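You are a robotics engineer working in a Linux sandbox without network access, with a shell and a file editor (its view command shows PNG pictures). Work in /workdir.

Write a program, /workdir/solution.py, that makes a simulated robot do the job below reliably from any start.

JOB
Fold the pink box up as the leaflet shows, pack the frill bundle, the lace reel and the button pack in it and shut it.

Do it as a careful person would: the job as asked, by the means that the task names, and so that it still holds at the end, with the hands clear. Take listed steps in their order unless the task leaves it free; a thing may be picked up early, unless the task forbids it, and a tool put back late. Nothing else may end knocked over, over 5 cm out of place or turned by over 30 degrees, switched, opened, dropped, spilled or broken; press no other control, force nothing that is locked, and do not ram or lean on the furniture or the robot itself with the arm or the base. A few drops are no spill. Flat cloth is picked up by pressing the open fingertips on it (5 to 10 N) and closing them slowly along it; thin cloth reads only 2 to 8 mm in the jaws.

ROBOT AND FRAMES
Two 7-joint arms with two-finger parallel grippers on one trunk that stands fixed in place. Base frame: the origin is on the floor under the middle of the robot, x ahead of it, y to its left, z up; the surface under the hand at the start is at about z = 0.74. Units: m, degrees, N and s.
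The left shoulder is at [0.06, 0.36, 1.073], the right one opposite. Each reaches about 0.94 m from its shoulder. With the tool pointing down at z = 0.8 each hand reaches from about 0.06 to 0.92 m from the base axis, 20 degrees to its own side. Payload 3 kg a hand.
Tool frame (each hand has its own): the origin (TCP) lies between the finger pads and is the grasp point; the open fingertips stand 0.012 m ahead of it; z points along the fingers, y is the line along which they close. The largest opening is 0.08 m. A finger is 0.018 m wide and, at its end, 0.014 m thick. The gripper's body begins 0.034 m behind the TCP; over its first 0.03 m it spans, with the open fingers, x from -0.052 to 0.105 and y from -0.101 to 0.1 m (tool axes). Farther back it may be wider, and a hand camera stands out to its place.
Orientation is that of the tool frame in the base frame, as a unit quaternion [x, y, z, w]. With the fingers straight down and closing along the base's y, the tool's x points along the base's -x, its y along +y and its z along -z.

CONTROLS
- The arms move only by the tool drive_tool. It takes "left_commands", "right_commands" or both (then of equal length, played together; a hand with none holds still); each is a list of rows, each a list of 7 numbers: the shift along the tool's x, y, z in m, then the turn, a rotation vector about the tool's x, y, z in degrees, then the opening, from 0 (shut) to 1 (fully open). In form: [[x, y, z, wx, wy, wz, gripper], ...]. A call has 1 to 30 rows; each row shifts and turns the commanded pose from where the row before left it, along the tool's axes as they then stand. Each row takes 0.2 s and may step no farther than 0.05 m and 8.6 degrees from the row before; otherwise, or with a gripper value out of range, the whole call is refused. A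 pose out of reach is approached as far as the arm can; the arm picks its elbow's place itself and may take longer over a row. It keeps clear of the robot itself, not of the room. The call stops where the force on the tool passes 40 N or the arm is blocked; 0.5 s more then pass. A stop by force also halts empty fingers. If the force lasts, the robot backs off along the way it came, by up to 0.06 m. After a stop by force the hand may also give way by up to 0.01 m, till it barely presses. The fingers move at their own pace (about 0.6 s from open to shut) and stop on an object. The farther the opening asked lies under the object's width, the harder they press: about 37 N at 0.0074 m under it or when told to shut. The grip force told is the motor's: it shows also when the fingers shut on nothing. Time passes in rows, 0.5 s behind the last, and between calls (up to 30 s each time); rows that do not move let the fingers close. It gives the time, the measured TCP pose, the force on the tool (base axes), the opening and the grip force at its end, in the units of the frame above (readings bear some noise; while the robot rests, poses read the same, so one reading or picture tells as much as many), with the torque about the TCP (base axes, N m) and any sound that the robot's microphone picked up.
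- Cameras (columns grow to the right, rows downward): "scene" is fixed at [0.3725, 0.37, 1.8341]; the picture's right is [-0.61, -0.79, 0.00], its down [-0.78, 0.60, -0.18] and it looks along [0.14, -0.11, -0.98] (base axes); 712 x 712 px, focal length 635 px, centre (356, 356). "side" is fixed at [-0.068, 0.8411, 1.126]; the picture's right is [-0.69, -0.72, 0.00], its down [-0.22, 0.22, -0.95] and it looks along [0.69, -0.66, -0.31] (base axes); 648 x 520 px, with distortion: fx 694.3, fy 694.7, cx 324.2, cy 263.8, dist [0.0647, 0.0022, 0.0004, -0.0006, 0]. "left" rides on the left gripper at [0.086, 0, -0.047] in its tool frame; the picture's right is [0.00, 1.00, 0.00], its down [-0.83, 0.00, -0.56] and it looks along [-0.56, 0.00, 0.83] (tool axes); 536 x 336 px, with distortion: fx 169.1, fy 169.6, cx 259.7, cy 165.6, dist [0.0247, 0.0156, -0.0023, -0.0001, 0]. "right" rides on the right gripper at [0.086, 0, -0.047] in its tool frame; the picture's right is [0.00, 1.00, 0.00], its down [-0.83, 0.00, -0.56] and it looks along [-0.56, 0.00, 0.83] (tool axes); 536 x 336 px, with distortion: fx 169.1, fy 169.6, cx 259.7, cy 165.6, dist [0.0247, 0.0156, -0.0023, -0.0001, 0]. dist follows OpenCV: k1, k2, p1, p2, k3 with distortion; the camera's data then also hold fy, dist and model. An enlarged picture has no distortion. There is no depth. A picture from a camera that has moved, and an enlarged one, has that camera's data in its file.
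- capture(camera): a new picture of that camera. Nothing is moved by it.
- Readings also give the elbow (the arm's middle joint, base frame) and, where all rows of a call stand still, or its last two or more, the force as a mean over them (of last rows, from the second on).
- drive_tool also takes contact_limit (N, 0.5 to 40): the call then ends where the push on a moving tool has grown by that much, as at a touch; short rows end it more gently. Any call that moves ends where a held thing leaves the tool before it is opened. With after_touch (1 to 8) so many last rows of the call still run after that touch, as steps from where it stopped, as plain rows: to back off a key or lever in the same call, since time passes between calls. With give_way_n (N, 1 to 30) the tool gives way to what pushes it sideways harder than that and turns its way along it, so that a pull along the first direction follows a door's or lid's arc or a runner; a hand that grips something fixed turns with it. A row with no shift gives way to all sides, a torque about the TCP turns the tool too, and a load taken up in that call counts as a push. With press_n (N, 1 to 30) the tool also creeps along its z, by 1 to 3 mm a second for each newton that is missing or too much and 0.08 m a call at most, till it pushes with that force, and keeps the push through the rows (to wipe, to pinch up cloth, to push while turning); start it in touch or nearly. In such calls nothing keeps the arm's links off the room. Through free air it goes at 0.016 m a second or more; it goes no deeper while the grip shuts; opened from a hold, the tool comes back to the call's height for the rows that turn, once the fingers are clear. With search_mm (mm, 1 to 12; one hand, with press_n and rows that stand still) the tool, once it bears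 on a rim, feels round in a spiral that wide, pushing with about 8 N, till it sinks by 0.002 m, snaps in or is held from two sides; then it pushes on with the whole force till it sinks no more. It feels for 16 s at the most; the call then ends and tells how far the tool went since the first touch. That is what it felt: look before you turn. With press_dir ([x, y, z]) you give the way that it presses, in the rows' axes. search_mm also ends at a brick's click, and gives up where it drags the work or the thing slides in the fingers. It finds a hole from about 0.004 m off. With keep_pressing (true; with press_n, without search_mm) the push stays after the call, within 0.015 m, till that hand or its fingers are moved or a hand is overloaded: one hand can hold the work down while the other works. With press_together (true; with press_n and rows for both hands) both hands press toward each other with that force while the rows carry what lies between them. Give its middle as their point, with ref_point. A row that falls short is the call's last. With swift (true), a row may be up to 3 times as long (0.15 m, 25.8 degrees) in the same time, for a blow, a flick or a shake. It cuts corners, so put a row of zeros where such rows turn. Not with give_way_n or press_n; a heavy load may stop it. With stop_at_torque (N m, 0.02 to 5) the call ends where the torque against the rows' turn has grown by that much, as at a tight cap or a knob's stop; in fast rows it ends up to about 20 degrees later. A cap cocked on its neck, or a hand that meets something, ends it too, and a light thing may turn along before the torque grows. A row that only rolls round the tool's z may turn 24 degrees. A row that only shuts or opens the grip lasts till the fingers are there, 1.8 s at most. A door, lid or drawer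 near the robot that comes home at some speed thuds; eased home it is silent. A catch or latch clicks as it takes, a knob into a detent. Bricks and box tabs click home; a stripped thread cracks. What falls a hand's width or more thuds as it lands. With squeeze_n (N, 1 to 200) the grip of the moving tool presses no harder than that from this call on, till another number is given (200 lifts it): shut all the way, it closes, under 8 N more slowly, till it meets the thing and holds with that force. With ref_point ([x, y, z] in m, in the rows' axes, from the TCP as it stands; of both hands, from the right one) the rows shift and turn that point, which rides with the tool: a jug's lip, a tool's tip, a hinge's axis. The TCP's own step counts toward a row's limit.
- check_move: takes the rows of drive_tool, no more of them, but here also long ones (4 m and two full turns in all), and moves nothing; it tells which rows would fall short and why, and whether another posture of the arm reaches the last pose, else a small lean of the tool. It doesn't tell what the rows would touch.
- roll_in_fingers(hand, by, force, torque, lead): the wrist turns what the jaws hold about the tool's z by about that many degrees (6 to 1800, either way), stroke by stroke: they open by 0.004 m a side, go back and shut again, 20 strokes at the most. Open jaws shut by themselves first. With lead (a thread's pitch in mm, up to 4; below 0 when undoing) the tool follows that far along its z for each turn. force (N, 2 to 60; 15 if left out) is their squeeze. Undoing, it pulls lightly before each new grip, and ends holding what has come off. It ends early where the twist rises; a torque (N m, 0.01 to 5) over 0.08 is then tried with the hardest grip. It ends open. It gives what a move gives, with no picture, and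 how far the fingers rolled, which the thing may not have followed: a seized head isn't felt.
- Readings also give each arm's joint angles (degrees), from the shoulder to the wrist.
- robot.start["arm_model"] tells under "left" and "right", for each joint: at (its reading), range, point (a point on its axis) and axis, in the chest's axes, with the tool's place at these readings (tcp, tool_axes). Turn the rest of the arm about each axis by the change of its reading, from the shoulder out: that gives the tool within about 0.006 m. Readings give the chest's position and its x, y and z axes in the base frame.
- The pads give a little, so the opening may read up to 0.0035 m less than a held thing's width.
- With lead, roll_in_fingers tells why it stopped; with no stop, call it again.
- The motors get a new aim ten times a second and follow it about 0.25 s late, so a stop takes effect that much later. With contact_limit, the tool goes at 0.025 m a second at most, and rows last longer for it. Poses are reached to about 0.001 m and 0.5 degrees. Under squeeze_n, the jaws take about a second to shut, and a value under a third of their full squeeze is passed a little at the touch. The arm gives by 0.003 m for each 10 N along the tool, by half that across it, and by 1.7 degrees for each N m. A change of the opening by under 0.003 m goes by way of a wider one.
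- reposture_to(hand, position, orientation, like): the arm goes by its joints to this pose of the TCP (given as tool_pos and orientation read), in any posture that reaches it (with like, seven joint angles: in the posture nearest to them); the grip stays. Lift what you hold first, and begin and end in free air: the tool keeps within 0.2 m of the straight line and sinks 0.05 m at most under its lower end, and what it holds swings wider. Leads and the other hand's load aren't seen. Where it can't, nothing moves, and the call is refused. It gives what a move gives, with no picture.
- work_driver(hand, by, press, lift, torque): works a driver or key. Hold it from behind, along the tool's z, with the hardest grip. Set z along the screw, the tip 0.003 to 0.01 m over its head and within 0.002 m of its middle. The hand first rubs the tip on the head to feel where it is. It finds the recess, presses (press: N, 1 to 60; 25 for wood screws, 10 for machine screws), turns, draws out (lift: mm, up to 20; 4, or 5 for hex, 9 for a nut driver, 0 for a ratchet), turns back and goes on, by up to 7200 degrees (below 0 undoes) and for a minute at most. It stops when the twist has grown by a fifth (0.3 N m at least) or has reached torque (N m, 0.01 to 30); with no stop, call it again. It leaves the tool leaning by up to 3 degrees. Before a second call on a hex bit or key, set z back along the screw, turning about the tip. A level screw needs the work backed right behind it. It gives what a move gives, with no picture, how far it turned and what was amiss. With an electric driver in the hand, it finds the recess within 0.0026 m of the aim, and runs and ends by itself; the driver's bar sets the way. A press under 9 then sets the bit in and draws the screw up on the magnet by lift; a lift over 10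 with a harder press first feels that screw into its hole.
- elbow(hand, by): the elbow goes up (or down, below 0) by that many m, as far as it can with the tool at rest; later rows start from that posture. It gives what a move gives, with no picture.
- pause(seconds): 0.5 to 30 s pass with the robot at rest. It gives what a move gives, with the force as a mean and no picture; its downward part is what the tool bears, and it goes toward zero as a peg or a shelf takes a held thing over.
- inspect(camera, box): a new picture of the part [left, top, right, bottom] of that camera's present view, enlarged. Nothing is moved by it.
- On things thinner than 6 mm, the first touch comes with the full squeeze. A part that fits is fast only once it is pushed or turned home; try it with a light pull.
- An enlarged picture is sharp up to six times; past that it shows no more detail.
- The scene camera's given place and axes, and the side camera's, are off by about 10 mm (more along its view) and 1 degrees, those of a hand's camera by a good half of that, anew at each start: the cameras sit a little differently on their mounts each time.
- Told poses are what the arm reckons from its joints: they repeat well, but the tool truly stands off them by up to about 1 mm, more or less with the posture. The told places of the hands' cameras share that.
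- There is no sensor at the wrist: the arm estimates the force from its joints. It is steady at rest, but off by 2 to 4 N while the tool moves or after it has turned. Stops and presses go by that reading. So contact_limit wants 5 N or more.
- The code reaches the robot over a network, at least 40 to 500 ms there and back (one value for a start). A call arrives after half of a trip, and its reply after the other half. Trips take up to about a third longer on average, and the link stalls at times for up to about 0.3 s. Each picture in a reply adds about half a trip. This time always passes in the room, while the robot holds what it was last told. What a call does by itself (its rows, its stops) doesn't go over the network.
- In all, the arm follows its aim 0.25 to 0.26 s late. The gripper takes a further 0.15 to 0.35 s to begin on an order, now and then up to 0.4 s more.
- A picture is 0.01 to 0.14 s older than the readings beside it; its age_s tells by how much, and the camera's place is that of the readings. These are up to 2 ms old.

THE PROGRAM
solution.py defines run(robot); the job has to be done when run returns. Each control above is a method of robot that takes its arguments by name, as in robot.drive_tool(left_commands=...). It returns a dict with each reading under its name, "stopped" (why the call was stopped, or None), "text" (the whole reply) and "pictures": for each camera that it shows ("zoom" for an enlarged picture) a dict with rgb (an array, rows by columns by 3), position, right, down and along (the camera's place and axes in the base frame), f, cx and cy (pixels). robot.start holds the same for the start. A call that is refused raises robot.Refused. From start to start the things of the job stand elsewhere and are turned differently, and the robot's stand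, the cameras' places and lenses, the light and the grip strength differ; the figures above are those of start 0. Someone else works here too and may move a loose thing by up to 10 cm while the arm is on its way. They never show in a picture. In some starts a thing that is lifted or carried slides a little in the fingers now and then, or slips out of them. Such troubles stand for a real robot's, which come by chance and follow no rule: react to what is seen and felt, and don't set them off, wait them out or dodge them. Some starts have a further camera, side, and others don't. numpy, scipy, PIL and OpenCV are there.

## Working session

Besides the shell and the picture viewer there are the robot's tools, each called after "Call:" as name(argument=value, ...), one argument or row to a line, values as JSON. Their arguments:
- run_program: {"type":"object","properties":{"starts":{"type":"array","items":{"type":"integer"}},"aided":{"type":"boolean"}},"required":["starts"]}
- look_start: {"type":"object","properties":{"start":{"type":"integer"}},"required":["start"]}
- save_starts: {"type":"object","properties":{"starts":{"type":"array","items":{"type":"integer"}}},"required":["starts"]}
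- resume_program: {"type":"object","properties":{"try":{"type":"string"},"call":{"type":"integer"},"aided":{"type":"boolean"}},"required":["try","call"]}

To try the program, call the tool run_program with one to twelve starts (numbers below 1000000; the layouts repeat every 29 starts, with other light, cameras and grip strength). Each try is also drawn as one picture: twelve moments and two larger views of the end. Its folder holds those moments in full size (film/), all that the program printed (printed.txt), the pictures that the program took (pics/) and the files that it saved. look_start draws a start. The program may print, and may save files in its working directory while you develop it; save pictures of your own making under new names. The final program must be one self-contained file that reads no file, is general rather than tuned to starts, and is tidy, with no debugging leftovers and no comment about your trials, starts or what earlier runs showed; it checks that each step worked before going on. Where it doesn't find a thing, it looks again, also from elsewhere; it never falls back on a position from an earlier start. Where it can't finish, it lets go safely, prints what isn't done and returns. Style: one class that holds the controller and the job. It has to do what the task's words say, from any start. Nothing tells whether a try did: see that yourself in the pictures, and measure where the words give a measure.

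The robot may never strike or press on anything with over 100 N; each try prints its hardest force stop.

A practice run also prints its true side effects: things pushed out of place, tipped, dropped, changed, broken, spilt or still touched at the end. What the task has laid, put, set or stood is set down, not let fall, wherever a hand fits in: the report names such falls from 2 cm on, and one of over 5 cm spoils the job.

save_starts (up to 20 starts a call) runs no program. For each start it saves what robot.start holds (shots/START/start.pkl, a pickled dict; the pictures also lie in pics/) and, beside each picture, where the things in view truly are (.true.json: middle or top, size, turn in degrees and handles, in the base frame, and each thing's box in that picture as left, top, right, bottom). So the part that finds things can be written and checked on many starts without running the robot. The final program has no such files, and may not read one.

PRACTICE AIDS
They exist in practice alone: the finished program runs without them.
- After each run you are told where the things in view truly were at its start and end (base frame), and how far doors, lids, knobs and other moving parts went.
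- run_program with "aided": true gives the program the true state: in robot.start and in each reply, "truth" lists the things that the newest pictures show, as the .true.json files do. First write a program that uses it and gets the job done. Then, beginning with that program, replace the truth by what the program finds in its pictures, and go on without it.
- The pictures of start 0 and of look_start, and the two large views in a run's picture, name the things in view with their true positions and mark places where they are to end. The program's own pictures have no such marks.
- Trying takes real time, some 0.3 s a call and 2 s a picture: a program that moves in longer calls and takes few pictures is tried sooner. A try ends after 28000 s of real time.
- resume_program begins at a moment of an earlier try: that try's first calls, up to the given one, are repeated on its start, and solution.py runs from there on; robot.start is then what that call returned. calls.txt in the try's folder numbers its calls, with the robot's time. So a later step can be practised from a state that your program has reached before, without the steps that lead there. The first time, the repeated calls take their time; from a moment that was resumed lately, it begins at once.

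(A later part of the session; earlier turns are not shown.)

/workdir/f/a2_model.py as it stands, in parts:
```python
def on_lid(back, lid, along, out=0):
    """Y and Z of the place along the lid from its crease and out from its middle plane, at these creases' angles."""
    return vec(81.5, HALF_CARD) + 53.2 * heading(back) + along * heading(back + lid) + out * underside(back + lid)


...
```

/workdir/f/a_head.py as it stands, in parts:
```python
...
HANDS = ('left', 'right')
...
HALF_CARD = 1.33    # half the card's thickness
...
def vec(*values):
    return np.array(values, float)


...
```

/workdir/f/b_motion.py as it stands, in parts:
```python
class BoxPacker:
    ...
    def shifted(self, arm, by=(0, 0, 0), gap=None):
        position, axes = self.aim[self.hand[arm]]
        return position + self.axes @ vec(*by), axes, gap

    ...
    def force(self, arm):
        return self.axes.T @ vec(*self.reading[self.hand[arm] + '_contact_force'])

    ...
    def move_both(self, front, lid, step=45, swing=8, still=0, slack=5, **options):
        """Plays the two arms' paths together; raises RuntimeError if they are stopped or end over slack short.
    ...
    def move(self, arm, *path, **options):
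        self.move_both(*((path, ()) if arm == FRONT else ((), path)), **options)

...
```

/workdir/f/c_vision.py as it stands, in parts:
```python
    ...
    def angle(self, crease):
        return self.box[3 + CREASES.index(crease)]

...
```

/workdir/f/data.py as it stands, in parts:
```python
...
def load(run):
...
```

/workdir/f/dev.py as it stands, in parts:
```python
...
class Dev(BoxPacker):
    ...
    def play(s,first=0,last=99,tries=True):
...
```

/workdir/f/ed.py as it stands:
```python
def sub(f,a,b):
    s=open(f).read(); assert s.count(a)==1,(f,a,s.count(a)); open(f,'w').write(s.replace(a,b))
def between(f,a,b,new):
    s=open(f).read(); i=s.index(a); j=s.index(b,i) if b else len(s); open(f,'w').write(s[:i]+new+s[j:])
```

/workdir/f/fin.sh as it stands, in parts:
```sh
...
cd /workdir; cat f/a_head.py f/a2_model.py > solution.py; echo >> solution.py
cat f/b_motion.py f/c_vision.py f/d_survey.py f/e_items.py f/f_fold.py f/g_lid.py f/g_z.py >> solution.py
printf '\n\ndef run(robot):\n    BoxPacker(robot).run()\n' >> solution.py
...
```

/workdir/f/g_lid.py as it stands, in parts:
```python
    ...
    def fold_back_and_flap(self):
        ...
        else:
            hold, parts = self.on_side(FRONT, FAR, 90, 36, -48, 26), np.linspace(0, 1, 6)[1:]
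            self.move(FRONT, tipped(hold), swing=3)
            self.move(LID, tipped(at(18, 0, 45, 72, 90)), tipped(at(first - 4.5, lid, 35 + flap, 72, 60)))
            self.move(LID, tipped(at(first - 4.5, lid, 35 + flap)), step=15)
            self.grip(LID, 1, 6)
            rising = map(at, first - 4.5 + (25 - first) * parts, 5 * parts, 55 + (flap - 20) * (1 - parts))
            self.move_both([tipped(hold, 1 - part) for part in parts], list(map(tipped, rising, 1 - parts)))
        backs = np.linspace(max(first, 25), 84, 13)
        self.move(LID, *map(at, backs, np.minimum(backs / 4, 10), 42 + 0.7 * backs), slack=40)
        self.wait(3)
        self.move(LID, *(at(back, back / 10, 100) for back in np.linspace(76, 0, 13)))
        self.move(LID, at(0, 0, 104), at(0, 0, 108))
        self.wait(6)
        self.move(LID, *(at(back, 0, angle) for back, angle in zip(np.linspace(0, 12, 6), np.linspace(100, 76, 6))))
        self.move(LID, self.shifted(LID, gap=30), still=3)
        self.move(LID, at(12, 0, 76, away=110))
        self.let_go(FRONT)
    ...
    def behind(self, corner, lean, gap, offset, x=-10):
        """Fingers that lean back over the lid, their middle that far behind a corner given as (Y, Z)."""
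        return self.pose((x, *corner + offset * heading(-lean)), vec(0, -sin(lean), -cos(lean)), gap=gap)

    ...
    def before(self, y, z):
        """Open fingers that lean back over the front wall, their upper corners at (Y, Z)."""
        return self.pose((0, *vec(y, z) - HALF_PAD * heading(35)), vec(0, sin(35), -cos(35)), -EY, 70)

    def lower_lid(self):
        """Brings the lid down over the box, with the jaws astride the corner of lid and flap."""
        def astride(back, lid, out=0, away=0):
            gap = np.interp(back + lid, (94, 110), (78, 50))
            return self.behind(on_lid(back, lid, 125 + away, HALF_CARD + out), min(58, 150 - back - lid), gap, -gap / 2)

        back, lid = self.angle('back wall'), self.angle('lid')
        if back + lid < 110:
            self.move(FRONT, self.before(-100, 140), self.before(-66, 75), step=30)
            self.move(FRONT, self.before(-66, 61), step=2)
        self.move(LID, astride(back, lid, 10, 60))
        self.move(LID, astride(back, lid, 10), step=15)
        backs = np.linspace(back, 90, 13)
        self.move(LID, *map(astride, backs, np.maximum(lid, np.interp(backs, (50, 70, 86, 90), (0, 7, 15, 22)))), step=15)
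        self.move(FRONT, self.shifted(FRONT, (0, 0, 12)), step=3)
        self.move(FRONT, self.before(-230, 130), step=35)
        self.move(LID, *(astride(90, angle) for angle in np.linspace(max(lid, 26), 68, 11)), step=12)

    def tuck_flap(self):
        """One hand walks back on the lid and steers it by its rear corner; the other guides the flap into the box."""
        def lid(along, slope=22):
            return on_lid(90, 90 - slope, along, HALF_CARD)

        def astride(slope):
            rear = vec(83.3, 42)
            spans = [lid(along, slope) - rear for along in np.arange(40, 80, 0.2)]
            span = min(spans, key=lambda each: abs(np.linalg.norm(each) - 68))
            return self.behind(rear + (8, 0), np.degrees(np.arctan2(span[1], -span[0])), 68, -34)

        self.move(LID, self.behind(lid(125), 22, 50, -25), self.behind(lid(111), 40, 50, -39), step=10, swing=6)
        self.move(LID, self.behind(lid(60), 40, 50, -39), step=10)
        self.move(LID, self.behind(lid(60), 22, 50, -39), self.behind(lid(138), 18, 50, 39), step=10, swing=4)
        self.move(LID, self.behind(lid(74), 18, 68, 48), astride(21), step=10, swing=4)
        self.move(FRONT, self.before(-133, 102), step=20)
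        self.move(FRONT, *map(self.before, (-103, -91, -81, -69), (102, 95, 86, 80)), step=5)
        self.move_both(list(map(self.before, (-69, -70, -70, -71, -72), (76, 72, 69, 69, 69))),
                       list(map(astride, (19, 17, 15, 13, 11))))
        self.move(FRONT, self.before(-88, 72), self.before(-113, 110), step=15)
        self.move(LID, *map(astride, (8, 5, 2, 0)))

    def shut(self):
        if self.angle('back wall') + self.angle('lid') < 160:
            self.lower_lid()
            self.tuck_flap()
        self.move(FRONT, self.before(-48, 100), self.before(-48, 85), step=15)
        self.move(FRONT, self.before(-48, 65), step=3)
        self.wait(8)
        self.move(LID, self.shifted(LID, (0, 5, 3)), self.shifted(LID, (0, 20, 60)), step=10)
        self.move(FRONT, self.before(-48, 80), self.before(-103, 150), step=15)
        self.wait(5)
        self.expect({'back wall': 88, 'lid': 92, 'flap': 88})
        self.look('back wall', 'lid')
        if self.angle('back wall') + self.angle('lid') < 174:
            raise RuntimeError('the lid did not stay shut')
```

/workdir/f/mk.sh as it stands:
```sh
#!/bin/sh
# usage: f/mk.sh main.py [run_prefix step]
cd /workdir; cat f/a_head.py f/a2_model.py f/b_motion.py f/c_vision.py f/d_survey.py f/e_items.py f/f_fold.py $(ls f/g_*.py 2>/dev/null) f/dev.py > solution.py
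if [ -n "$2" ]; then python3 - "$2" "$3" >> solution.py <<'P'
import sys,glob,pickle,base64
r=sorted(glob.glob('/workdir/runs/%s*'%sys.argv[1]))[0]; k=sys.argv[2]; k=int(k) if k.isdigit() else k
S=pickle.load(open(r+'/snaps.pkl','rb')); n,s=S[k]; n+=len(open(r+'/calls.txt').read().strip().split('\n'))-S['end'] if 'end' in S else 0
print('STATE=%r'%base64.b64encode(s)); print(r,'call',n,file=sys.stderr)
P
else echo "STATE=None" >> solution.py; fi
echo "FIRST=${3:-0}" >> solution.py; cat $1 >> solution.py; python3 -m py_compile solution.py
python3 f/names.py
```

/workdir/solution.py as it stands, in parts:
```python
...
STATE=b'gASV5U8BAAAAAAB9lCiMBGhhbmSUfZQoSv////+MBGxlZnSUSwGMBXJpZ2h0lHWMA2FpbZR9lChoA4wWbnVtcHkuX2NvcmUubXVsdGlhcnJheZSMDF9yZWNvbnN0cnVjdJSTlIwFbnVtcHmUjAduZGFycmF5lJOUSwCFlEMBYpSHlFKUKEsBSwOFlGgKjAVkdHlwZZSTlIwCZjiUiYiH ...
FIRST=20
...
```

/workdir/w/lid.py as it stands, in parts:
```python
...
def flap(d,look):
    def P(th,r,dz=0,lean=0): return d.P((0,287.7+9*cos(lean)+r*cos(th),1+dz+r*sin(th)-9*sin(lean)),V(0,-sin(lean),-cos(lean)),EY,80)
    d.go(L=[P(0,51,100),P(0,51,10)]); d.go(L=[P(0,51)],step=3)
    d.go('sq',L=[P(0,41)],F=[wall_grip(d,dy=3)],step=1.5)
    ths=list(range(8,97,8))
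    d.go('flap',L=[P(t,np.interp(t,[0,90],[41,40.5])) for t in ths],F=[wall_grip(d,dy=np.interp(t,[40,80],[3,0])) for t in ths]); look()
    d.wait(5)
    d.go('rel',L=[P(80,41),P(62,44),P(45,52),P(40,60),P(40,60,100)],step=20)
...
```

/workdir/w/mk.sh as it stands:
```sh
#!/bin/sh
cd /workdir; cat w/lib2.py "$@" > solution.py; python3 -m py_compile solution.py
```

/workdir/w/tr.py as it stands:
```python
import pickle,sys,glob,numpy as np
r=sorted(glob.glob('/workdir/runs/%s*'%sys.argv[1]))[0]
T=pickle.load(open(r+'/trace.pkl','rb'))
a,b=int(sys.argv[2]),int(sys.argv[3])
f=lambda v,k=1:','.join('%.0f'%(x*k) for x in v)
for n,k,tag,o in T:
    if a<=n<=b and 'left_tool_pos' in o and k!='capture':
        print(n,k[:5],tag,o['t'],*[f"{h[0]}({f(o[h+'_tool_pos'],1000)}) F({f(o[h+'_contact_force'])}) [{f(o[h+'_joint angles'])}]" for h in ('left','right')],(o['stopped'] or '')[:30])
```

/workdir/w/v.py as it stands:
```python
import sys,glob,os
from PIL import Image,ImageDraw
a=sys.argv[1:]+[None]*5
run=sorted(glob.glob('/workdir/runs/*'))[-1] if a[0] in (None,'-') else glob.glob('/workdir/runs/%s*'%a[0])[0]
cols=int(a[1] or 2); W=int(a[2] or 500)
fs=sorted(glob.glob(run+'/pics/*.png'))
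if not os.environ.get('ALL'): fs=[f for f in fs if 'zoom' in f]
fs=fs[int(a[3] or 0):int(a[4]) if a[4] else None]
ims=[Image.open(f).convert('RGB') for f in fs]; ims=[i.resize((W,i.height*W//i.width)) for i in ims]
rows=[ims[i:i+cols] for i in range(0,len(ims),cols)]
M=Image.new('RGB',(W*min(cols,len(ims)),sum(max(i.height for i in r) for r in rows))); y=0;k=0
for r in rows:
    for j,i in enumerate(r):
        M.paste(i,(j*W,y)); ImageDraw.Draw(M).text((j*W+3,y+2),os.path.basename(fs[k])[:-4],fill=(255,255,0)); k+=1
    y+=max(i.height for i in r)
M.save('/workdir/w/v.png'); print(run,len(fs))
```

Call:
resume_program(
  try="107_start79",
  call=457,
  aided=true,
)

```text
start 79: the program ran to its end; ended at 1018 s after 50 calls; force stops 0; side effects: none; picture: runs/109_start79/film.png
truly, at the start (base frame, m): pink box middle [0.508, 0.06, 0.741], turned -173.0 degrees; frill bundle middle [0.563, 0.357, 0.75], turned 154.0 degrees; pink box inside top [0.508, 0.058, 0.743], turned -173.0 degrees; lace reel middle [0.699, -0.279, 0.75], turned -126.0 degrees; button pack middle [0.554, -0.369, 0.75], turned 131.0 degrees; pink box lid flap middle [0.548, -0.248, 0.741], turned to 0.0 degrees (shut 90.0, open 0.0); pink box lid middle [0.535, -0.15, 0.741], turned to 0.0 degrees (shut 90.0, open 0.0); pink box right lid wing middle [0.419, -0.168, 0.741], turned to 0.0 degrees (shut 90.0, open 0.0); pink box left lid wing middle [0.652, -0.138, 0.741], turned to 0.0 degrees (shut 90.0, open 0.0); pink box back wall middle [0.522, -0.048, 0.741], turned to -0.0 degrees (shut 90.0, open 0.0); pink box right back ear middle [0.395, -0.064, 0.741], turned to 0.0 degrees (shut 90.0, open 0.0); pink box wall top middle [0.49, 0.197, 0.741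], turned to -0.0 degrees (shut 90.0, open 0.0); pink box inner wall middle [0.486, 0.226, 0.741], turned to -0.0 degrees (shut 90.0, open 0.0); pink box left front ear middle [0.621, 0.183, 0.741], turned to -0.0 degrees (shut 90.0, open 0.0); pink box front wall middle [0.494, 0.167, 0.741], turned to -0.0 degrees (shut 90.0, open 0.0); pink box left back ear middle [0.649, -0.03, 0.741], turned to 0.0 degrees (shut 90.0, open 0.0)
truly, at the end (base frame, m): pink box middle [0.479, 0.032, 0.741], turned -179.0 degrees; button pack middle [0.431, -0.001, 0.753], turned 91.0 degrees; pink box wall top middle [0.478, 0.11, 0.795], turned to 80.2 degrees (shut 90.0, open 0.0); pink box front wall middle [0.478, 0.114, 0.768], turned to 89.5 degrees (shut 90.0, open 0.0); pink box inner wall middle [0.479, 0.107, 0.77], turned to 98.9 degrees (shut 90.0, open 0.0); pink box lid flap middle [0.479, 0.102, 0.77], turned to 86.7 degrees (shut 90.0, open 0.0); pink box lid middle [0.479, 0.025, 0.794], turned to 93.0 degrees (shut 90.0, open 0.0); pink box left lid wing middle [0.576, 0.029, 0.773], turned to 89.7 degrees (shut 90.0, open 0.0); pink box right lid wing middle [0.382, 0.027, 0.773], turned to 88.0 degrees (shut 90.0, open 0.0); pink box left side middle [0.581, 0.033, 0.768], turned to 89.5 degrees (shut 90.0, open 0.0); pink box right side middle [0.378, 0.031, 0.768], turned to 89.4 degrees (shut 90.0, open 0.0); pink box back wall middle [0.48, -0.051, 0.768], turned to 87.6 degrees (shut 90.0, open 0.0); pink box right back ear middle [0.408, -0.047, 0.768], turned to 89.5 degrees (shut 90.0, open 0.0); yellow t-shirt middle [0.772, -0.494, 0.748], its own corners (two of the hem, then the upper outer ends) [[0.838, -0.373, 0.742], [0.831, -0.374, 0.756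], [0.909, -0.474, 0.749], [0.919, -0.485, 0.75]], the middle of its top edge [0.676, -0.396, 0.763], 32% lying open; box leaflet middle [0.866, 0.078, 0.873], turned -99.0 degrees; pink scarf middle [0.795, 0.459, 0.758], its own corners [[0.834, 0.434, 0.741], [0.895, 0.54, 0.741], [0.7, 0.552, 0.741], [0.666, 0.391, 0.741]], 37% lying open
truly, parts that move: pink box lid flap turns from 90 (shut) to 0 (open) degrees: 0 at the start, 0 to 105.9 on the way, 86.7 at the end; pink box lid turns from 90 (shut) to 0 (open) degrees: 0 at the start, -0.7 to 93 on the way, 93 at the end; pink box right lid wing turns from 90 (shut) to 0 (open) degrees: 0 at the start, -0.1 to 149.8 on the way, 88 at the end; pink box left lid wing turns from 90 (shut) to 0 (open) degrees: 0 at the start, -0.1 to 152.7 on the way, 89.7 at the end; pink box back wall turns from 90 (shut) to 0 (open) degrees: -0 at the start, -1.9 to 90.5 on the way, 87.6 at the end; pink box right back ear turns from 90 (shut) to 0 (open) degrees: 0 at the start, -23.6 to 141.1 on the way, 89.5 at the end; pink box wall top turns from 90 (shut) to 0 (open) degrees: -0 at the start, -0 to 97.6 on the way, 80.2 at the end; pink box inner wall turns from 90 (shut) to 0 (open) degrees: -0 at the start, -0 to 110.7 on the way, 98.9 at the end
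,-1 y-0 t0
  3: F(-101,-10,37) F(2,3,-3) g43.5 L(449,-64,290) F(1,0,1) g79.9  |-1,-1 y-0 t0
  4: F(-101,-10,38) F(2,3,-3) g2.2 L(449,-64,290) F(1,0,2) g79.9  |0,0 y-0 t0
  6: F(-101,-10,38) F(0,-1,2) g2.2 L(59,480,290) F(0,1,-0) g79.9  |1,1 y0 t0
  7: F(-101,-10,37) F(1,-1,-1) g30.2 L(59,480,290) F(0,0,-0) g79.9  |1,1 y0 t0
  8: F(-101,-10,112) F(-1,0,-1) g30.2 L(59,480,290) F(1,0,0) g79.9  |1,1 y0 t0
  9: F(0,-190,200) F(0,-1,-1) g79.9 L(0,330,230) F(3,-1,-1) g79.9  |1,1 y0 t0
  settle 1 [0.6 0.5] [0.4 0.4]
  look 0.97 e[ 0.7 -0.7  0.3]  
  13: F(0,-74,70) F(2,-2,-1) g69.9 L(3,329,231) F(2,-2,-0) g79.9  |1,-1 y-0 t0
  14: F(0,-73,61) F(5,-1,16) g69.9 L(3,329,231) F(2,-2,-2) g79.9  |1,-1 y-0 t0
  15: F(0,-73,61) F(5,0,16) g69.9 L(-10,248,182) F(1,1,-1) g79.9  |-0,-1 y-0 t0
  16: F(0,-73,61) F(6,0,15) g69.9 L(-10,204,141) F(-1,1,-2) g79.9  |-0,-1 y-0 t0
  17: F(0,-73,61) F(4,-3,15) g69.9 L(-10,17,186) F(1,2,1) g50.2 lid=21 |-0,-1 y-0 t0
  18: F(0,-73,68) F(2,-3,-3) g69.9 L(-10,17,186) F(2,2,1) g50.2  |-0,-1 y-0 t0
  19: F(0,-238,125) F(1,-1,-3) g69.9 L(-10,16,187) F(1,2,-1) g50.2 bw=90 eFb=90 eNb=90 |-0,-4 y-0 t0
  20: F(0,-238,125) F(1,-3,-4) g69.9 L(-9,-58,99) F(0,1,2) g50.2 lid=67 fl=68 |1,-4 y0 t0
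  23: F(0,-238,124) F(0,-2,-2) g69.9 L(-10,-50,123) F(1,1,-0) g50.2 fl=61 |1,-6 y0 t0
  25: F(0,-238,125) F(0,-3,-2) g69.9 L(-10,-3,103) F(0,0,1) g49.7 bw=85 lid=72 |1,-5 y0 t0
  27: F(0,-238,125) F(0,-2,-1) g69.9 L(-10,-8,95) F(0,1,-1) g50.0 bw=88 lid=70 |1,-5 y0 t0
  29: F(0,-238,125) F(1,-4,-2) g69.9 L(-10,63,60) F(0,0,1) g68.0 bw=85 |1,-5 y0 t0
  31: F(0,-140,97) F(2,-3,-1) g69.9 L(-9,63,60) F(1,0,1) g68.3  |1,-5 y0 t0
  33: F(0,-76,74) F(0,-3,-3) g70.2 L(-9,63,60) F(1,3,-0) g68.0 fl=100 |1,-5 y0 t0
  35: F(0,-80,64) F(2,-4,-4) g69.9 L(-10,61,56) F(0,2,1) g68.0 lid=80 fl=93 |-0,-3 y-0 t0
  37: F(0,-121,104) F(2,-4,-3) g69.9 L(-10,60,56) F(-1,1,1) g68.0  |-0,-4 y-0 t0
  39: F(0,-121,104) F(1,-2,-3) g69.9 L(-10,59,50) F(1,0,2) g68.0 bw=88 lid=91 fl=88 |1,-4 y0 t0
  41: F(0,-56,80) F(1,-4,-2) g69.9 L(-10,59,49) F(1,2,2) g68.0  |1,-4 y0 t0
  42: F(-1,-56,61) F(0,-2,-2) g69.9 L(-10,59,49) F(1,1,1) g68.0  |1,-4 y0 t0
  44: F(-1,-56,60) F(2,-2,-3) g69.9 L(-10,78,108) F(0,1,0) g68.0  |1,-4 y0 t0
  45: F(0,-111,144) F(0,-4,-3) g69.9 L(-10,79,108) F(0,1,1) g68.0  |1,-4 y0 t0
  47: F(0,-190,199) F(0,-1,0) g79.9 L(0,330,230) F(2,-1,-1) g79.9  |1,-4 y-0 t0
  settle 1 [0.8 0.5] [0.8 0.5]
  look 1.00 e[-0.1 -0.6  0.3] bw=89/88 lid=90/93 
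t 1017.2 calls 50  |-0,-1 y-0 t0
```

```bash
cd /workdir; python3 w/v.py - 3 520
```

```text
/workdir/runs/109_start79 10
```

View /workdir/w/v.png

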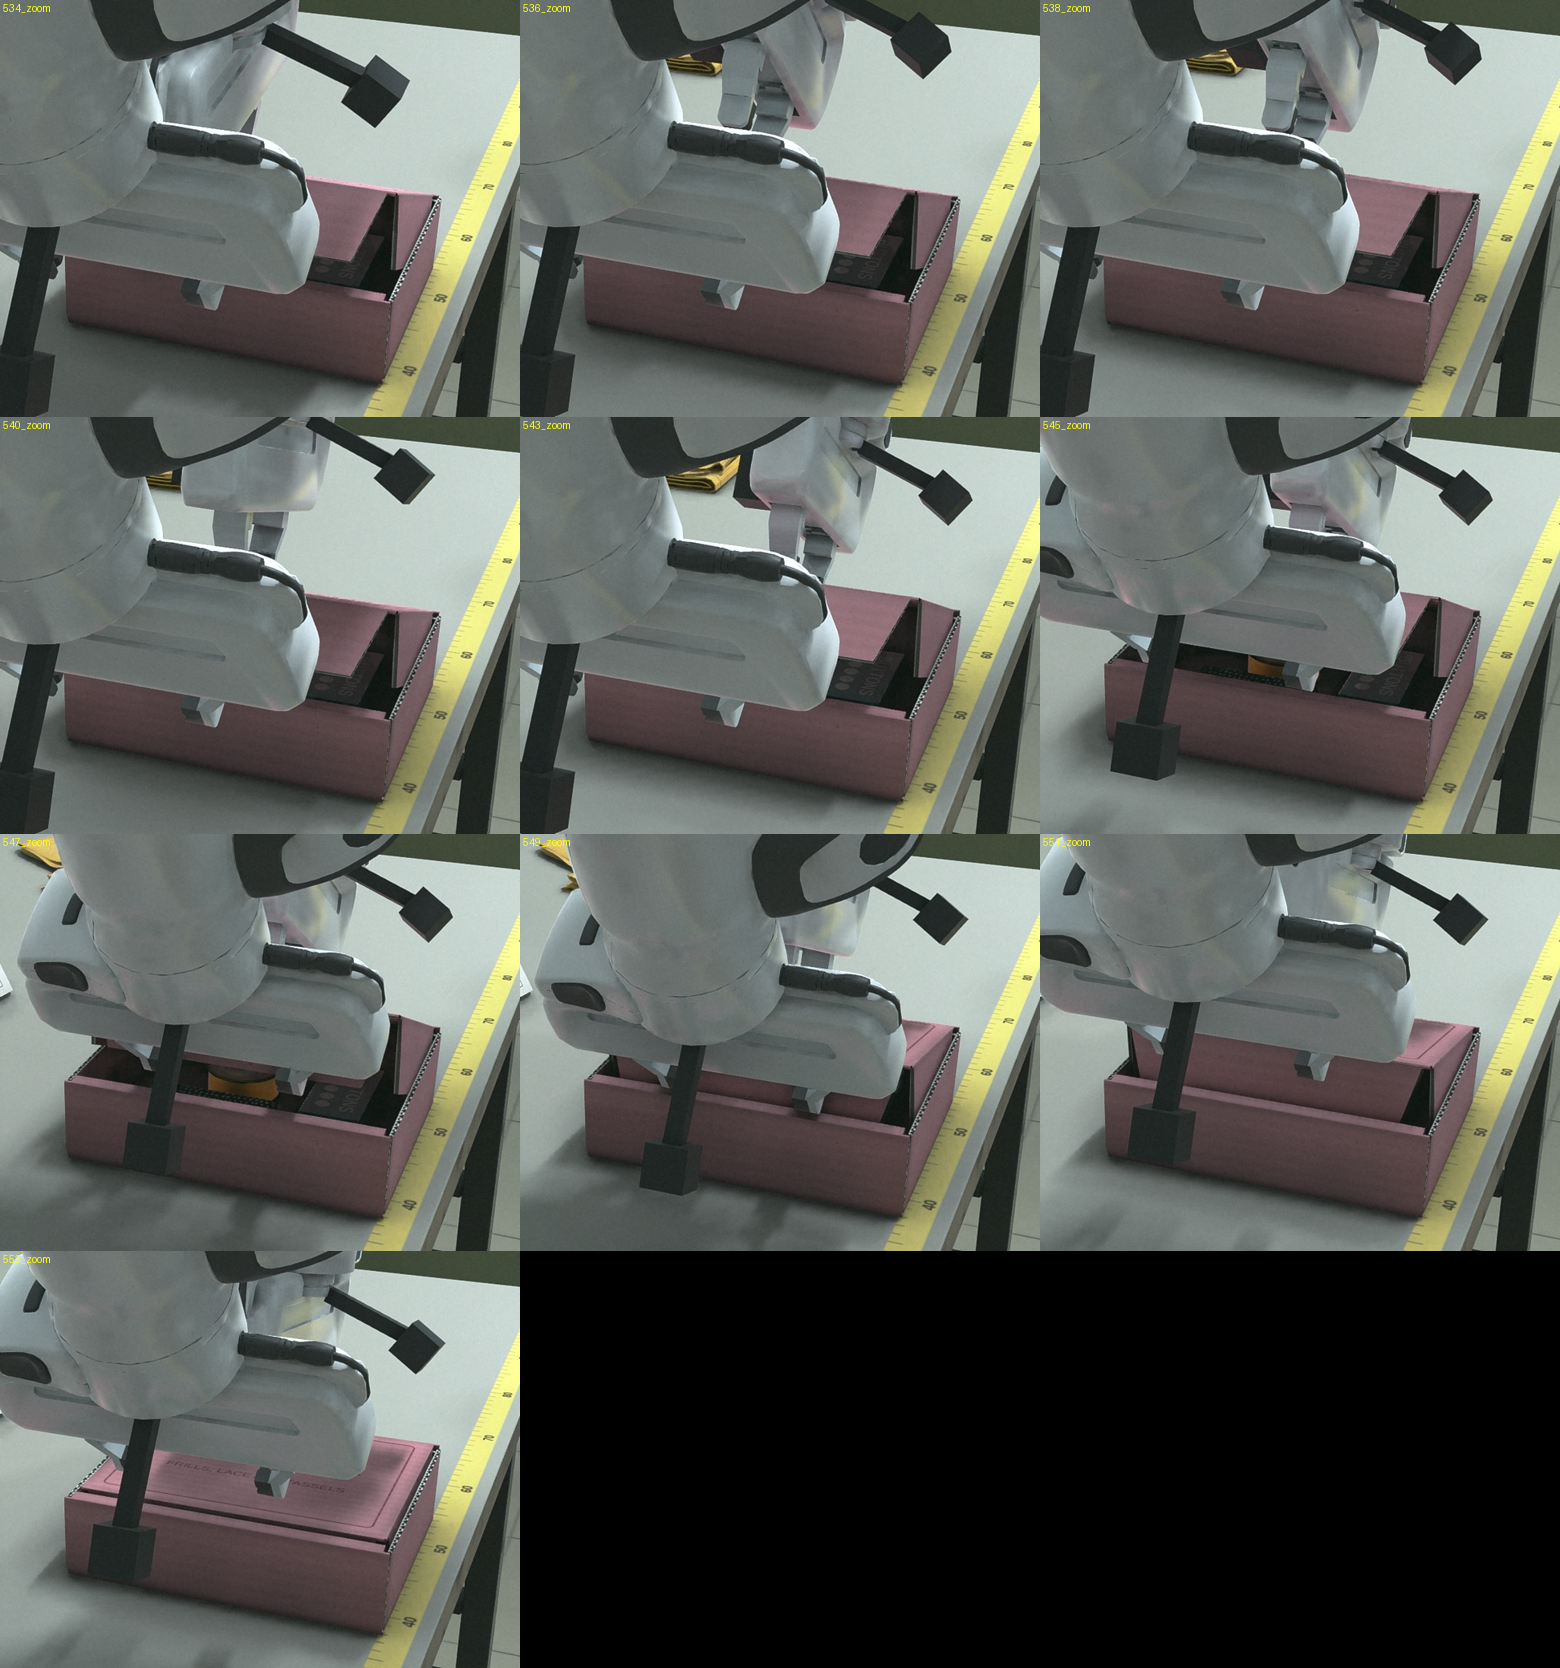

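```bash
cd /workdir; python3 w/tr.py 109_start79 9 44 | cut -c1-200; python3 - <<'E'
import pickle,numpy as np
L=pickle.load(open('/workdir/runs/107_start79/log.pkl','rb'))
for i,e in enumerate(L):
    if e and e['tag']=='shut' and e['cam']=='right':
        t=e['truth']; t=t['things'] if isinstance(t,dict) else t
        T={x['name']:x for x in t}
        print(i,round(e['reading']['t']),e['box'][:3].round(1),T.get('pink box',{}).get('centre'),T.get('pink box',{}).get('yaw'),[T.get('pink box '+n,{}).get('now') for n in('back wall','lid','lid flap','left lid wing','right lid wing')])
E
ls runs/107_start79/film
```

```text
9 drive 20 942.3 l(480,220,952) F(0,1,-1) [-5,-8,24,147,5,41,-75] r(480,-300,982) F(-3,1,-1) [-108,30,116,146,-34,53,-56] 
10 elbow 20 943.7 l(480,220,952) F(-0,1,-0) [-5,-8,24,147,5,41,-75] r(480,-300,982) F(-2,1,0) [-127,19,134,148,-19,48,-68] 
13 drive 20 946.9 l(479,109,820) F(-2,2,-1) [2,20,25,139,75,23,-135] r(480,-300,982) F(-2,2,-0) [-127,19,134,148,-19,48,-68] 
14 drive 20 949.2 l(479,108,811) F(-5,1,16) [2,22,25,138,76,23,-137] r(480,-300,982) F(-2,2,-2) [-127,19,134,148,-19,48,-68] 
15 drive 20 952.6 l(479,108,811) F(-5,-0,16) [2,22,25,138,76,23,-137] r(493,-230,929) F(-0,-1,-1) [-121,-10,118,142,75,72,-56] 
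16 drive 20 954.3 l(479,108,811) F(-6,0,15) [2,22,25,138,76,23,-137] r(492,-186,888) F(1,-1,-2) [-122,-19,126,141,86,73,-60] 
17 drive 20 958.7 l(479,108,811) F(-4,3,15) [2,22,25,138,76,23,-137] r(490,4,936) F(-1,-2,0) [-100,-14,135,132,76,40,-25] 
18 drive 20 960.2 l(479,108,817) F(-2,3,-3) [2,20,25,139,76,23,-135] r(490,4,936) F(-2,-2,0) [-100,-14,135,132,76,40,-25] 
19 drive 20 962.0 l(477,273,874) F(-1,1,-3) [-10,4,14,148,58,41,-136] r(490,5,936) F(-1,-2,-1) [-100,-14,135,131,76,40,-25] 
20 drive 20 964.9 l(477,273,874) F(-1,3,-4) [-10,4,14,148,58,41,-136] r(488,88,851) F(-0,-1,2) [-87,-47,129,104,36,55,25] 
23 drive 20 967.9 l(477,273,874) F(-0,2,-2) [-10,4,14,148,58,41,-136] r(489,71,872) F(-1,-1,-0) [-100,-30,140,122,93,44,-31] 
25 drive 20 970.2 l(477,273,874) F(0,3,-2) [-10,4,14,148,58,41,-136] r(490,23,853) F(0,0,1) [-102,-29,138,127,95,46,-38] 
27 drive 20 972.5 l(477,273,874) F(-0,2,-1) [-10,4,14,148,58,41,-136] r(490,33,847) F(0,-1,-1) [-91,-35,132,122,70,40,-10] 
29 drive 20 975.9 l(477,273,874) F(-1,4,-2) [-10,4,14,148,58,41,-136] r(490,-41,810) F(0,0,1) [-105,-32,138,130,91,43,-40] 
31 drive 20 978.2 l(478,176,846) F(-2,3,-1) [-3,12,21,145,69,31,-134] r(490,-41,810) F(-1,0,1) [-105,-32,138,130,91,43,-39] 
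33 drive 20 982.5 l(479,112,824) F(0,3,-3) [2,19,25,140,75,24,-134] r(490,-41,810) F(-0,-3,-0) [-105,-32,138,130,91,43,-39] 
35 drive 20 984.6 l(479,115,814) F(-2,4,-4) [2,21,25,139,76,23,-136] r(491,-37,807) F(0,-2,1) [-100,-34,136,128,82,39,-28] 
37 drive 20 986.9 l(478,156,854) F(-2,4,-3) [-1,11,22,144,69,30,-132] r(491,-37,807) F(1,-1,1) [-100,-34,136,128,82,39,-28] 
39 drive 20 988.9 l(478,156,854) F(-1,2,-3) [-1,11,22,144,69,30,-132] r(490,-33,802) F(-1,-0,2) [-95,-38,134,127,69,37,-14] 
41 drive 20 991.2 l(480,91,830) F(-1,4,-2) [4,20,26,138,74,23,-132] r(490,-33,801) F(-1,-2,2) [-95,-38,134,127,69,37,-14] 
42 drive 20 993.3 l(480,91,810) F(-0,2,-2) [3,23,27,137,76,21,-135] r(490,-33,800) F(-1,-2,0) [-95,-38,134,127,69,37,-14] 
43 pause 20 1002.1 l(480,91,810) F(-0,2,-3) [3,23,27,137,76,21,-135] r(490,-33,800) F(0,-1,0) [-95,-38,134,127,69,37,-14] 
44 drive 20 1004.2 l(480,91,809) F(-2,2,-3) [3,23,27,137,77,21,-135] r(490,-52,860) F(-0,-1,0) [-88,-30,124,131,60,39,-10] 
94 944 [480.  30. 180.] [0.48, 0.029, 0.741] -180.0 [None, 4.3, 60.9, 89.8, 88.0]
96 1014 [479.4  29.6 180.6] [0.478, 0.037, 0.741] -179.0 [None, 53.8, 28.9, 89.7, 88.0]
98 1024 [477.4  38.1 181.2] [0.478, 0.037, 0.741] -179.0 [None, 53.8, 28.9, 89.7, 88.0]
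100 1048 [477.8  38.  181.3] [0.479, 0.041, 0.741] -179.0 [None, 54.2, 38.1, 87.9, 87.3]
102 1073 [479.5  41.7 181.2] [0.481, 0.046, 0.741] -178.0 [None, 54.2, 38.1, 87.3, 86.7]
104 1090 [480.  30. 180.] [0.479, 0.03, 0.741] 180.0 [None, 51.2, 37.9, 86.5, 85.8]
106 1115 [478.6  23.7 179.8] [0.48, 0.073, 0.741] -179.0 [None, 50.1, 38.0, None, 85.6]
108 1134 [480.  30. 180.] [0.48, 0.053, 0.741] -180.0 [None, 49.4, 38.0, 86.4, 85.6]
00_0s.png
01_44s.png
02_84s.png
03_142s.png
04_200s.png
05_280s.png
06_390s.png
07_541s.png
08_710s.png
09_877s.png
10_1028s.png
11_1155s.png
```

```bash
cd /workdir/f; cp -r /workdir/f /workdir/w/f_bak3; cat > e.py <<'E'
from ed import *
between('g_lid.py',"    def lower_lid(self):","    def tuck_flap(self):",'''    def lower_lid(self):
        """Brings the lid down over the box, with the jaws astride the corner of lid and flap.

        The other hand holds the box till the lid is past upright. A lid crease that is bent already yields sooner.
        """
        def astride(back, lid, out=0, away=0):
            gap = np.interp(back + lid, (94, 110), (78, 50))
            return self.behind(on_lid(back, lid, 125 + away, HALF_CARD + out), min(58, 150 - back - lid), gap, -gap / 2)

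        first = upright = vec(self.angle('back wall'), self.angle('lid'))
        if first.sum() < 112:
            lid = max(first[1], np.interp(first[1], (10, 28), (22, 48)))
            upright = vec(112 - lid, lid)
            self.move(FRONT, self.before(-100, 140), self.before(-66, 75), step=30)
            self.move(FRONT, self.before(-66, 61), step=2)
        self.move(LID, astride(*first, 10, 60))
        self.move(LID, astride(*first, 10), step=15)
        self.move(LID, *map(astride, *np.linspace(first, upright, 13).T), step=15, slack=15)
        self.move(FRONT, self.shifted(FRONT, (0, 0, 12)), step=3)
        self.move(FRONT, self.before(-230, 130), step=35)
        self.move(LID, *map(astride, *np.linspace(upright, (90, 68), 12).T), step=12)

''')
between('g_lid.py',"        self.move(FRONT, self.before(-133, 102), step=20)","    def shut(self):",'''        for deeper in (0, 3, 6):
            self.move(FRONT, self.before(-133, 104 + deeper), step=20)
            self.move(FRONT, *map(self.before, (-103, -91, -79, -61 + deeper), vec(104, 98, 90, 85) + deeper), step=5)
            self.move_both(list(map(self.before, vec(-61, -62, -63, -64, -66, -69) + deeper, (82, 77, 72, 69, 69, 69))),
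                           list(map(astride, (19, 17, 15, 13, 11, 9))))
            if self.force(LID)[2] < 8:
                self.move(FRONT, self.before(-88, 72), self.before(-113, 110), step=15)
                return self.move(LID, *map(astride, (6, 4, 2, 0)))
            self.move(LID, *map(astride, (13, 17, 21)))
            self.move(FRONT, self.before(-133, 69), step=10)
        raise RuntimeError('the flap did not go into the box')

''')
sub('g_lid.py',"        backs = np.linspace(max(first, 25), 84, 13)\n        self.move(LID, *map(at, backs, np.minimum(backs / 4, 10), 42 + 0.7 * backs), slack=40)","        backs = np.linspace(max(first, 25), 84, 13)\n        self.move(LID, *map(at, backs, np.minimum(backs / 4, 10), 42 + 0.7 * backs), slack=40)")
E
cat ed.py; python3 e.py; sed -n '/def lower_lid/,$p' g_lid.py | head -70; cd ..; cat > f/m2.py <<'E'
class Split(Dev):
    def take(s,camera):
        v=super().take(camera)
        if camera in HANDS and OLD: v['position']=vec(*s.robot.last['pictures'][camera]['position'])*1000
        return v
    def lower_lid(s):
        s.verbose=True; super().lower_lid()
    def tuck_flap(s):
        super().tuck_flap(); s.verbose=False
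OLD=True
def run(robot):
    d=Split(robot,STATE); d.play(FIRST,FIRST+1)
E
f/mk.sh f/m2.py 107_start70 20
```

```text
def sub(f,a,b):
    s=open(f).read(); assert s.count(a)==1,(f,a,s.count(a)); open(f,'w').write(s.replace(a,b))
def between(f,a,b,new):
    s=open(f).read(); i=s.index(a); j=s.index(b,i) if b else len(s); open(f,'w').write(s[:i]+new+s[j:])
    def lower_lid(self):
        """Brings the lid down over the box, with the jaws astride the corner of lid and flap.

        The other hand holds the box till the lid is past upright. A lid crease that is bent already yields sooner.
        """
        def astride(back, lid, out=0, away=0):
            gap = np.interp(back + lid, (94, 110), (78, 50))
            return self.behind(on_lid(back, lid, 125 + away, HALF_CARD + out), min(58, 150 - back - lid), gap, -gap / 2)

        first = upright = vec(self.angle('back wall'), self.angle('lid'))
        if first.sum() < 112:
            lid = max(first[1], np.interp(first[1], (10, 28), (22, 48)))
            upright = vec(112 - lid, lid)
            self.move(FRONT, self.before(-100, 140), self.before(-66, 75), step=30)
            self.move(FRONT, self.before(-66, 61), step=2)
        self.move(LID, astride(*first, 10, 60))
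        self.move(LID, astride(*first, 10), step=15)
        self.move(LID, *map(astride, *np.linspace(first, upright, 13).T), step=15, slack=15)
        self.move(FRONT, self.shifted(FRONT, (0, 0, 12)), step=3)
        self.move(FRONT, self.before(-230, 130), step=35)
        self.move(LID, *map(astride, *np.linspace(upright, (90, 68), 12).T), step=12)

    def tuck_flap(self):
        """One hand walks back on the lid and steers it by its rear corner; the other guides the flap into the box."""
        def lid(along, slope=22):
            return on_lid(90, 90 - slope, along, HALF_CARD)

        def astride(slope):
            rear = vec(83.3, 42)
            spans = [lid(along, slope) - rear for along in np.arange(40, 80, 0.2)]
            span = min(spans, key=lambda each: abs(np.linalg.norm(each) - 68))
            return self.behind(rear + (8, 0), np.degrees(np.arctan2(span[1], -span[0])), 68, -34)

        self.move(LID, self.behind(lid(125), 22, 50, -25), self.behind(lid(111), 40, 50, -39), step=10, swing=6)
        self.move(LID, self.behind(lid(60), 40, 50, -39), step=10)
        self.move(LID, self.behind(lid(60), 22, 50, -39), self.behind(lid(138), 18, 50, 39), step=10, swing=4)
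        self.move(LID, self.behind(lid(74), 18, 68, 48), astride(21), step=10, swing=4)
        for deeper in (0, 3, 6):
            self.move(FRONT, self.before(-133, 104 + deeper), step=20)
            self.move(FRONT, *map(self.before, (-103, -91, -79, -61 + deeper), vec(104, 98, 90, 85) + deeper), step=5)
            self.move_both(list(map(self.before, vec(-61, -62, -63, -64, -66, -69) + deeper, (82, 77, 72, 69, 69, 69))),
                           list(map(astride, (19, 17, 15, 13, 11, 9))))
            if self.force(LID)[2] < 8:
                self.move(FRONT, self.before(-88, 72), self.before(-113, 110), step=15)
                return self.move(LID, *map(astride, (6, 4, 2, 0)))
            self.move(LID, *map(astride, (13, 17, 21)))
            self.move(FRONT, self.before(-133, 69), step=10)
        raise RuntimeError('the flap did not go into the box')

    def shut(self):
        if self.angle('back wall') + self.angle('lid') < 160:
            self.lower_lid()
            self.tuck_flap()
        self.move(FRONT, self.before(-48, 100), self.before(-48, 85), step=15)
        self.move(FRONT, self.before(-48, 65), step=3)
        self.wait(8)
        self.move(LID, self.shifted(LID, (0, 5, 3)), self.shifted(LID, (0, 20, 60)), step=10)
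        self.move(FRONT, self.before(-48, 80), self.before(-103, 150), step=15)
        self.wait(5)
        self.expect({'back wall': 88, 'lid': 92, 'flap': 88})
        self.look('back wall', 'lid')
        if self.angle('back wall') + self.angle('lid') < 174:
            raise RuntimeError('the lid did not stay shut')
/workdir/runs/107_start70 call 429
```

Call:
resume_program(
  try="107_start70",
  call=429,
  aided=true,
)

```text
start 70: the program ran to its end; ended at 1072 s after 126 calls; force stops 5, the hardest at 52 N; side effects: box lid is still touched; picture: runs/110_start70/film.png
truly, at the start (base frame, m): pink box middle [0.527, 0.117, 0.741], turned -179.0 degrees; frill bundle middle [0.369, 0.333, 0.75], turned -104.0 degrees; pink box inside top [0.527, 0.115, 0.743], turned -179.0 degrees; lace reel middle [0.513, -0.315, 0.75], turned 19.0 degrees; button pack middle [0.411, -0.267, 0.75], turned -13.0 degrees; pink box inner wall middle [0.524, 0.284, 0.741], turned to -0.0 degrees (shut 90.0, open 0.0); pink box wall top middle [0.524, 0.255, 0.741], turned to -0.0 degrees (shut 90.0, open 0.0); pink box left front ear middle [0.653, 0.227, 0.741], turned to -0.0 degrees (shut 90.0, open 0.0); pink box front wall middle [0.525, 0.225, 0.741], turned to -0.0 degrees (shut 90.0, open 0.0); pink box left lid wing middle [0.649, -0.095, 0.741], turned to 0.0 degrees (shut 90.0, open 0.0); pink box lid flap middle [0.533, -0.193, 0.741], turned to 0.0 degrees (shut 90.0, open 0.0); pink box left side middle [0.655, 0.119, 0.741], turned to 0.0 degrees (shut 90.0, open 0.0); pink box right front ear middle [0.397, 0.222, 0.741], turned to -0.0 degrees (shut 90.0, open 0.0); box leaflet middle [0.803, 0.022, 0.873], turned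 -88.0 degrees; pink box lid middle [0.531, -0.094, 0.741], turned to 0.0 degrees (shut 90.0, open 0.0); yellow t-shirt middle [0.722, -0.444, 0.748], its own corners (two of the hem, then the upper outer ends) [[0.788, -0.323, 0.742], [0.781, -0.324, 0.756], [0.859, -0.424, 0.749], [0.868, -0.435, 0.75]], the middle of its top edge [0.626, -0.346, 0.763], 32% lying open
truly, at the end (base frame, m): pink box middle [0.482, 0.15, 0.741], turned 179.0 degrees; frill bundle middle [0.515, 0.159, 0.753], turned 3.0 degrees; pink box inside top [0.482, 0.148, 0.743], turned 179.0 degrees; lace reel middle [0.511, 0.102, 0.753], turned -60.0 degrees; button pack middle [0.426, 0.12, 0.753], turned -88.0 degrees; pink box lid flap middle [0.48, 0.019, 0.932], turned to 72.8 degrees (shut 90.0, open 0.0); pink box lid middle [0.48, 0.012, 0.847], turned to 46.3 degrees (shut 90.0, open 0.0); pink box left lid wing middle [0.579, 0.03, 0.854], turned to 86.1 degrees (shut 90.0, open 0.0); pink box right lid wing middle [0.382, 0.033, 0.854], turned to 85.4 degrees (shut 90.0, open 0.0); pink box back wall middle [0.48, 0.046, 0.756], turned to 34.2 degrees (shut 90.0, open 0.0); pink box left back ear middle [0.554, 0.068, 0.769], turned to 83.9 degrees (shut 90.0, open 0.0); pink box wall top middle [0.483, 0.229, 0.795], turned to 81.2 degrees (shut 90.0, open 0.0); pink box right back ear middle [0.408, 0.07, 0.769], turned to 83.8 degrees (shut 90.0, open 0.0); pink box front wall middle [0.483, 0.232, 0.768], turned to 89.5 degrees (shut 90.0, open 0.0); pink box inner wall middle [0.483, 0.225, 0.769], turned to 98.0 degrees (shut 90.0, open 0.0); pink box right front ear middle [0.41, 0.229, 0.769], turned to 89.7 degrees (shut 90.0, open 0.0)
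truly, parts that move: pink box inner wall turns from 90 (shut) to 0 (open) degrees: -0 at the start, -0 to 98.5 on the way, 98 at the end; pink box wall top turns from 90 (shut) to 0 (open) degrees: -0 at the start, -0 to 81.2 on the way, 81.2 at the end; pink box left front ear turns from 90 (shut) to 0 (open) degrees: -0 at the start, -0 to 89.7 on the way, 89.6 at the end; pink box front wall turns from 90 (shut) to 0 (open) degrees: -0 at the start, -0 to 89.6 on the way, 89.5 at the end; pink box left lid wing turns from 90 (shut) to 0 (open) degrees: 0 at the start, -0.1 to 150.1 on the way, 86.1 at the end; pink box lid flap turns from 90 (shut) to 0 (open) degrees: 0 at the start, 0 to 128.6 on the way, 72.8 at the end; pink box left side turns from 90 (shut) to 0 (open) degrees: 0 at the start, 0 to 90.1 on the way, 88.8 at the end; pink box right front ear turns from 90 (shut) to 0 (open) degrees: -0 at the start, -0 to 89.7 on the way, 89.7 at the end
fter the stop); the commanded pose is now the measured one.
  98: F(0,-237,125) F(-1,-1,-2) g79.9 L(-15,-51,131) F(0,-2,1) g66.6 fl=75 |-1,-108 y-0 t0
  99: F(0,-262,162) F(-1,-2,-2) g79.9 L(-15,-53,176) F(-1,-1,0) g66.6 bw=44 lid=55 fl=73 |-1,-119 y0 t0
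  100: F(0,-312,171) F(-3,-1,0) g79.9 L(-15,-2,176) F(-2,-2,-1) g66.6 bw=34 lid=47 eFb=84 eNb=84 |-1,-119 y0 t0
  101: F(0,-189,200) F(-1,0,-1) g79.9 L(0,331,230) F(1,-4,3) g79.6 bw=24 fl=70 eNb=81 |-1,-119 y0 t0
  settle 1 [0.8 0.6] [0.6 0.6]
  look 0.92 e[ 2.2 -1.4 -0.3] wt=60/81 lid=38/47 
  105: F(3,-72,200) F(-2,1,0) g79.9 L(59,601,290) F(-3,-2,-1) g79.6  |2,-1 y0 t0
  106: F(-101,-8,71) F(-3,0,-2) g43.9 L(59,601,290) F(-1,-1,-2) g79.6 lid=35 |2,-1 y0 t0
  107: F(-102,-9,37) F(-2,-1,1) g43.9 L(59,601,290) F(-1,-1,-1) g79.6  |2,-1 y0 t0
  108: F(-101,-9,37) F(-1,-1,1) g2.7 L(59,601,290) F(-1,-1,-1) g79.6  |1,-1 y0 t0
  109: F(-100,-9,37) F(-1,-1,-2) g2.7 L(60,480,290) F(-1,-1,-0) g79.6  |2,-3 y0 t0
  110: F(-100,-9,37) F(0,-1,-2) g29.6 L(60,480,290) F(-1,-1,-0) g79.6  |2,-2 y0 t0
  111: F(-101,-9,112) F(-3,-1,-2) g29.6 L(60,480,290) F(-2,-1,0) g79.6  |2,-2 y0 t0
  112: F(0,-189,200) F(0,-2,-1) g79.9 L(0,330,231) F(0,-2,3) g79.6  |2,-2 y0 t0
  settle 1 [1.  0.9] [1. 1.]
  look 0.99 e[ 2.2 -0.2 -0.7] wt=60/81 
  116: F(0,-72,70) F(-2,-3,-2) g70.0 L(-4,332,231) F(0,-2,2) g79.6  |2,-0 y1 t0
  117: F(0,-73,62) F(2,-2,16) g70.0 L(-4,332,231) F(0,-3,1) g79.6  |2,-0 y1 t0
  118: F(0,-73,62) F(0,-2,15) g70.0 L(-10,212,210) F(-2,-2,0) g79.6  |2,-0 y0 t0
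  119: F(0,-73,62) F(1,-3,16) g70.0 L(-10,183,158) F(0,-4,2) g79.6  |2,-0 y1 t0
  120: F(-1,-73,62) F(0,-1,16) g70.0 L(-10,40,182) F(-2,-2,0) g50.7 lid=67 eFb=86 |2,-0 y0 t0
  121: F(0,-72,68) F(-3,-3,-1) g70.0 L(-10,40,182) F(-3,-3,-0) g50.7  |2,-0 y0 t0
  122: F(1,-237,125) F(-1,-3,-2) g70.0 L(-11,40,182) F(-2,-4,0) g50.7 bw=49 eNb=86 |2,-1 y1 t0
  STOP 123: F(1,-237,125) F(-1,-3,-2) g70.0 L(-15,-49,131) F(-2,-1,3) g50.3 bw=43 lid=72 fl=119 |-1,-103 y-0 t0
    []
FAILED stopped in row 22 (right hand): the force on the tool passed its limit at 40 N (the readings are from after the stop); the commanded pose is now the measured one
  124: F(1,-236,125) F(-1,-3,-2) g79.9 L(-15,-48,132) F(-2,-1,1) g66.0 fl=75 |-1,-103 y-0 t0
  125: F(0,-263,161) F(-1,-1,0) g79.9 L(-14,-48,176) F(-1,-1,-1) g66.3 lid=54 fl=73 |-0,-118 y0 t0
  126: F(1,-312,170) F(-3,-2,-2) g79.9 L(-15,1,176) F(-2,-2,0) g66.3 bw=34 lid=46 eFb=84 eNb=84 |-0,-118 y0 t0
t 1071.6 calls 126  |-0,-118 y0 t0
```

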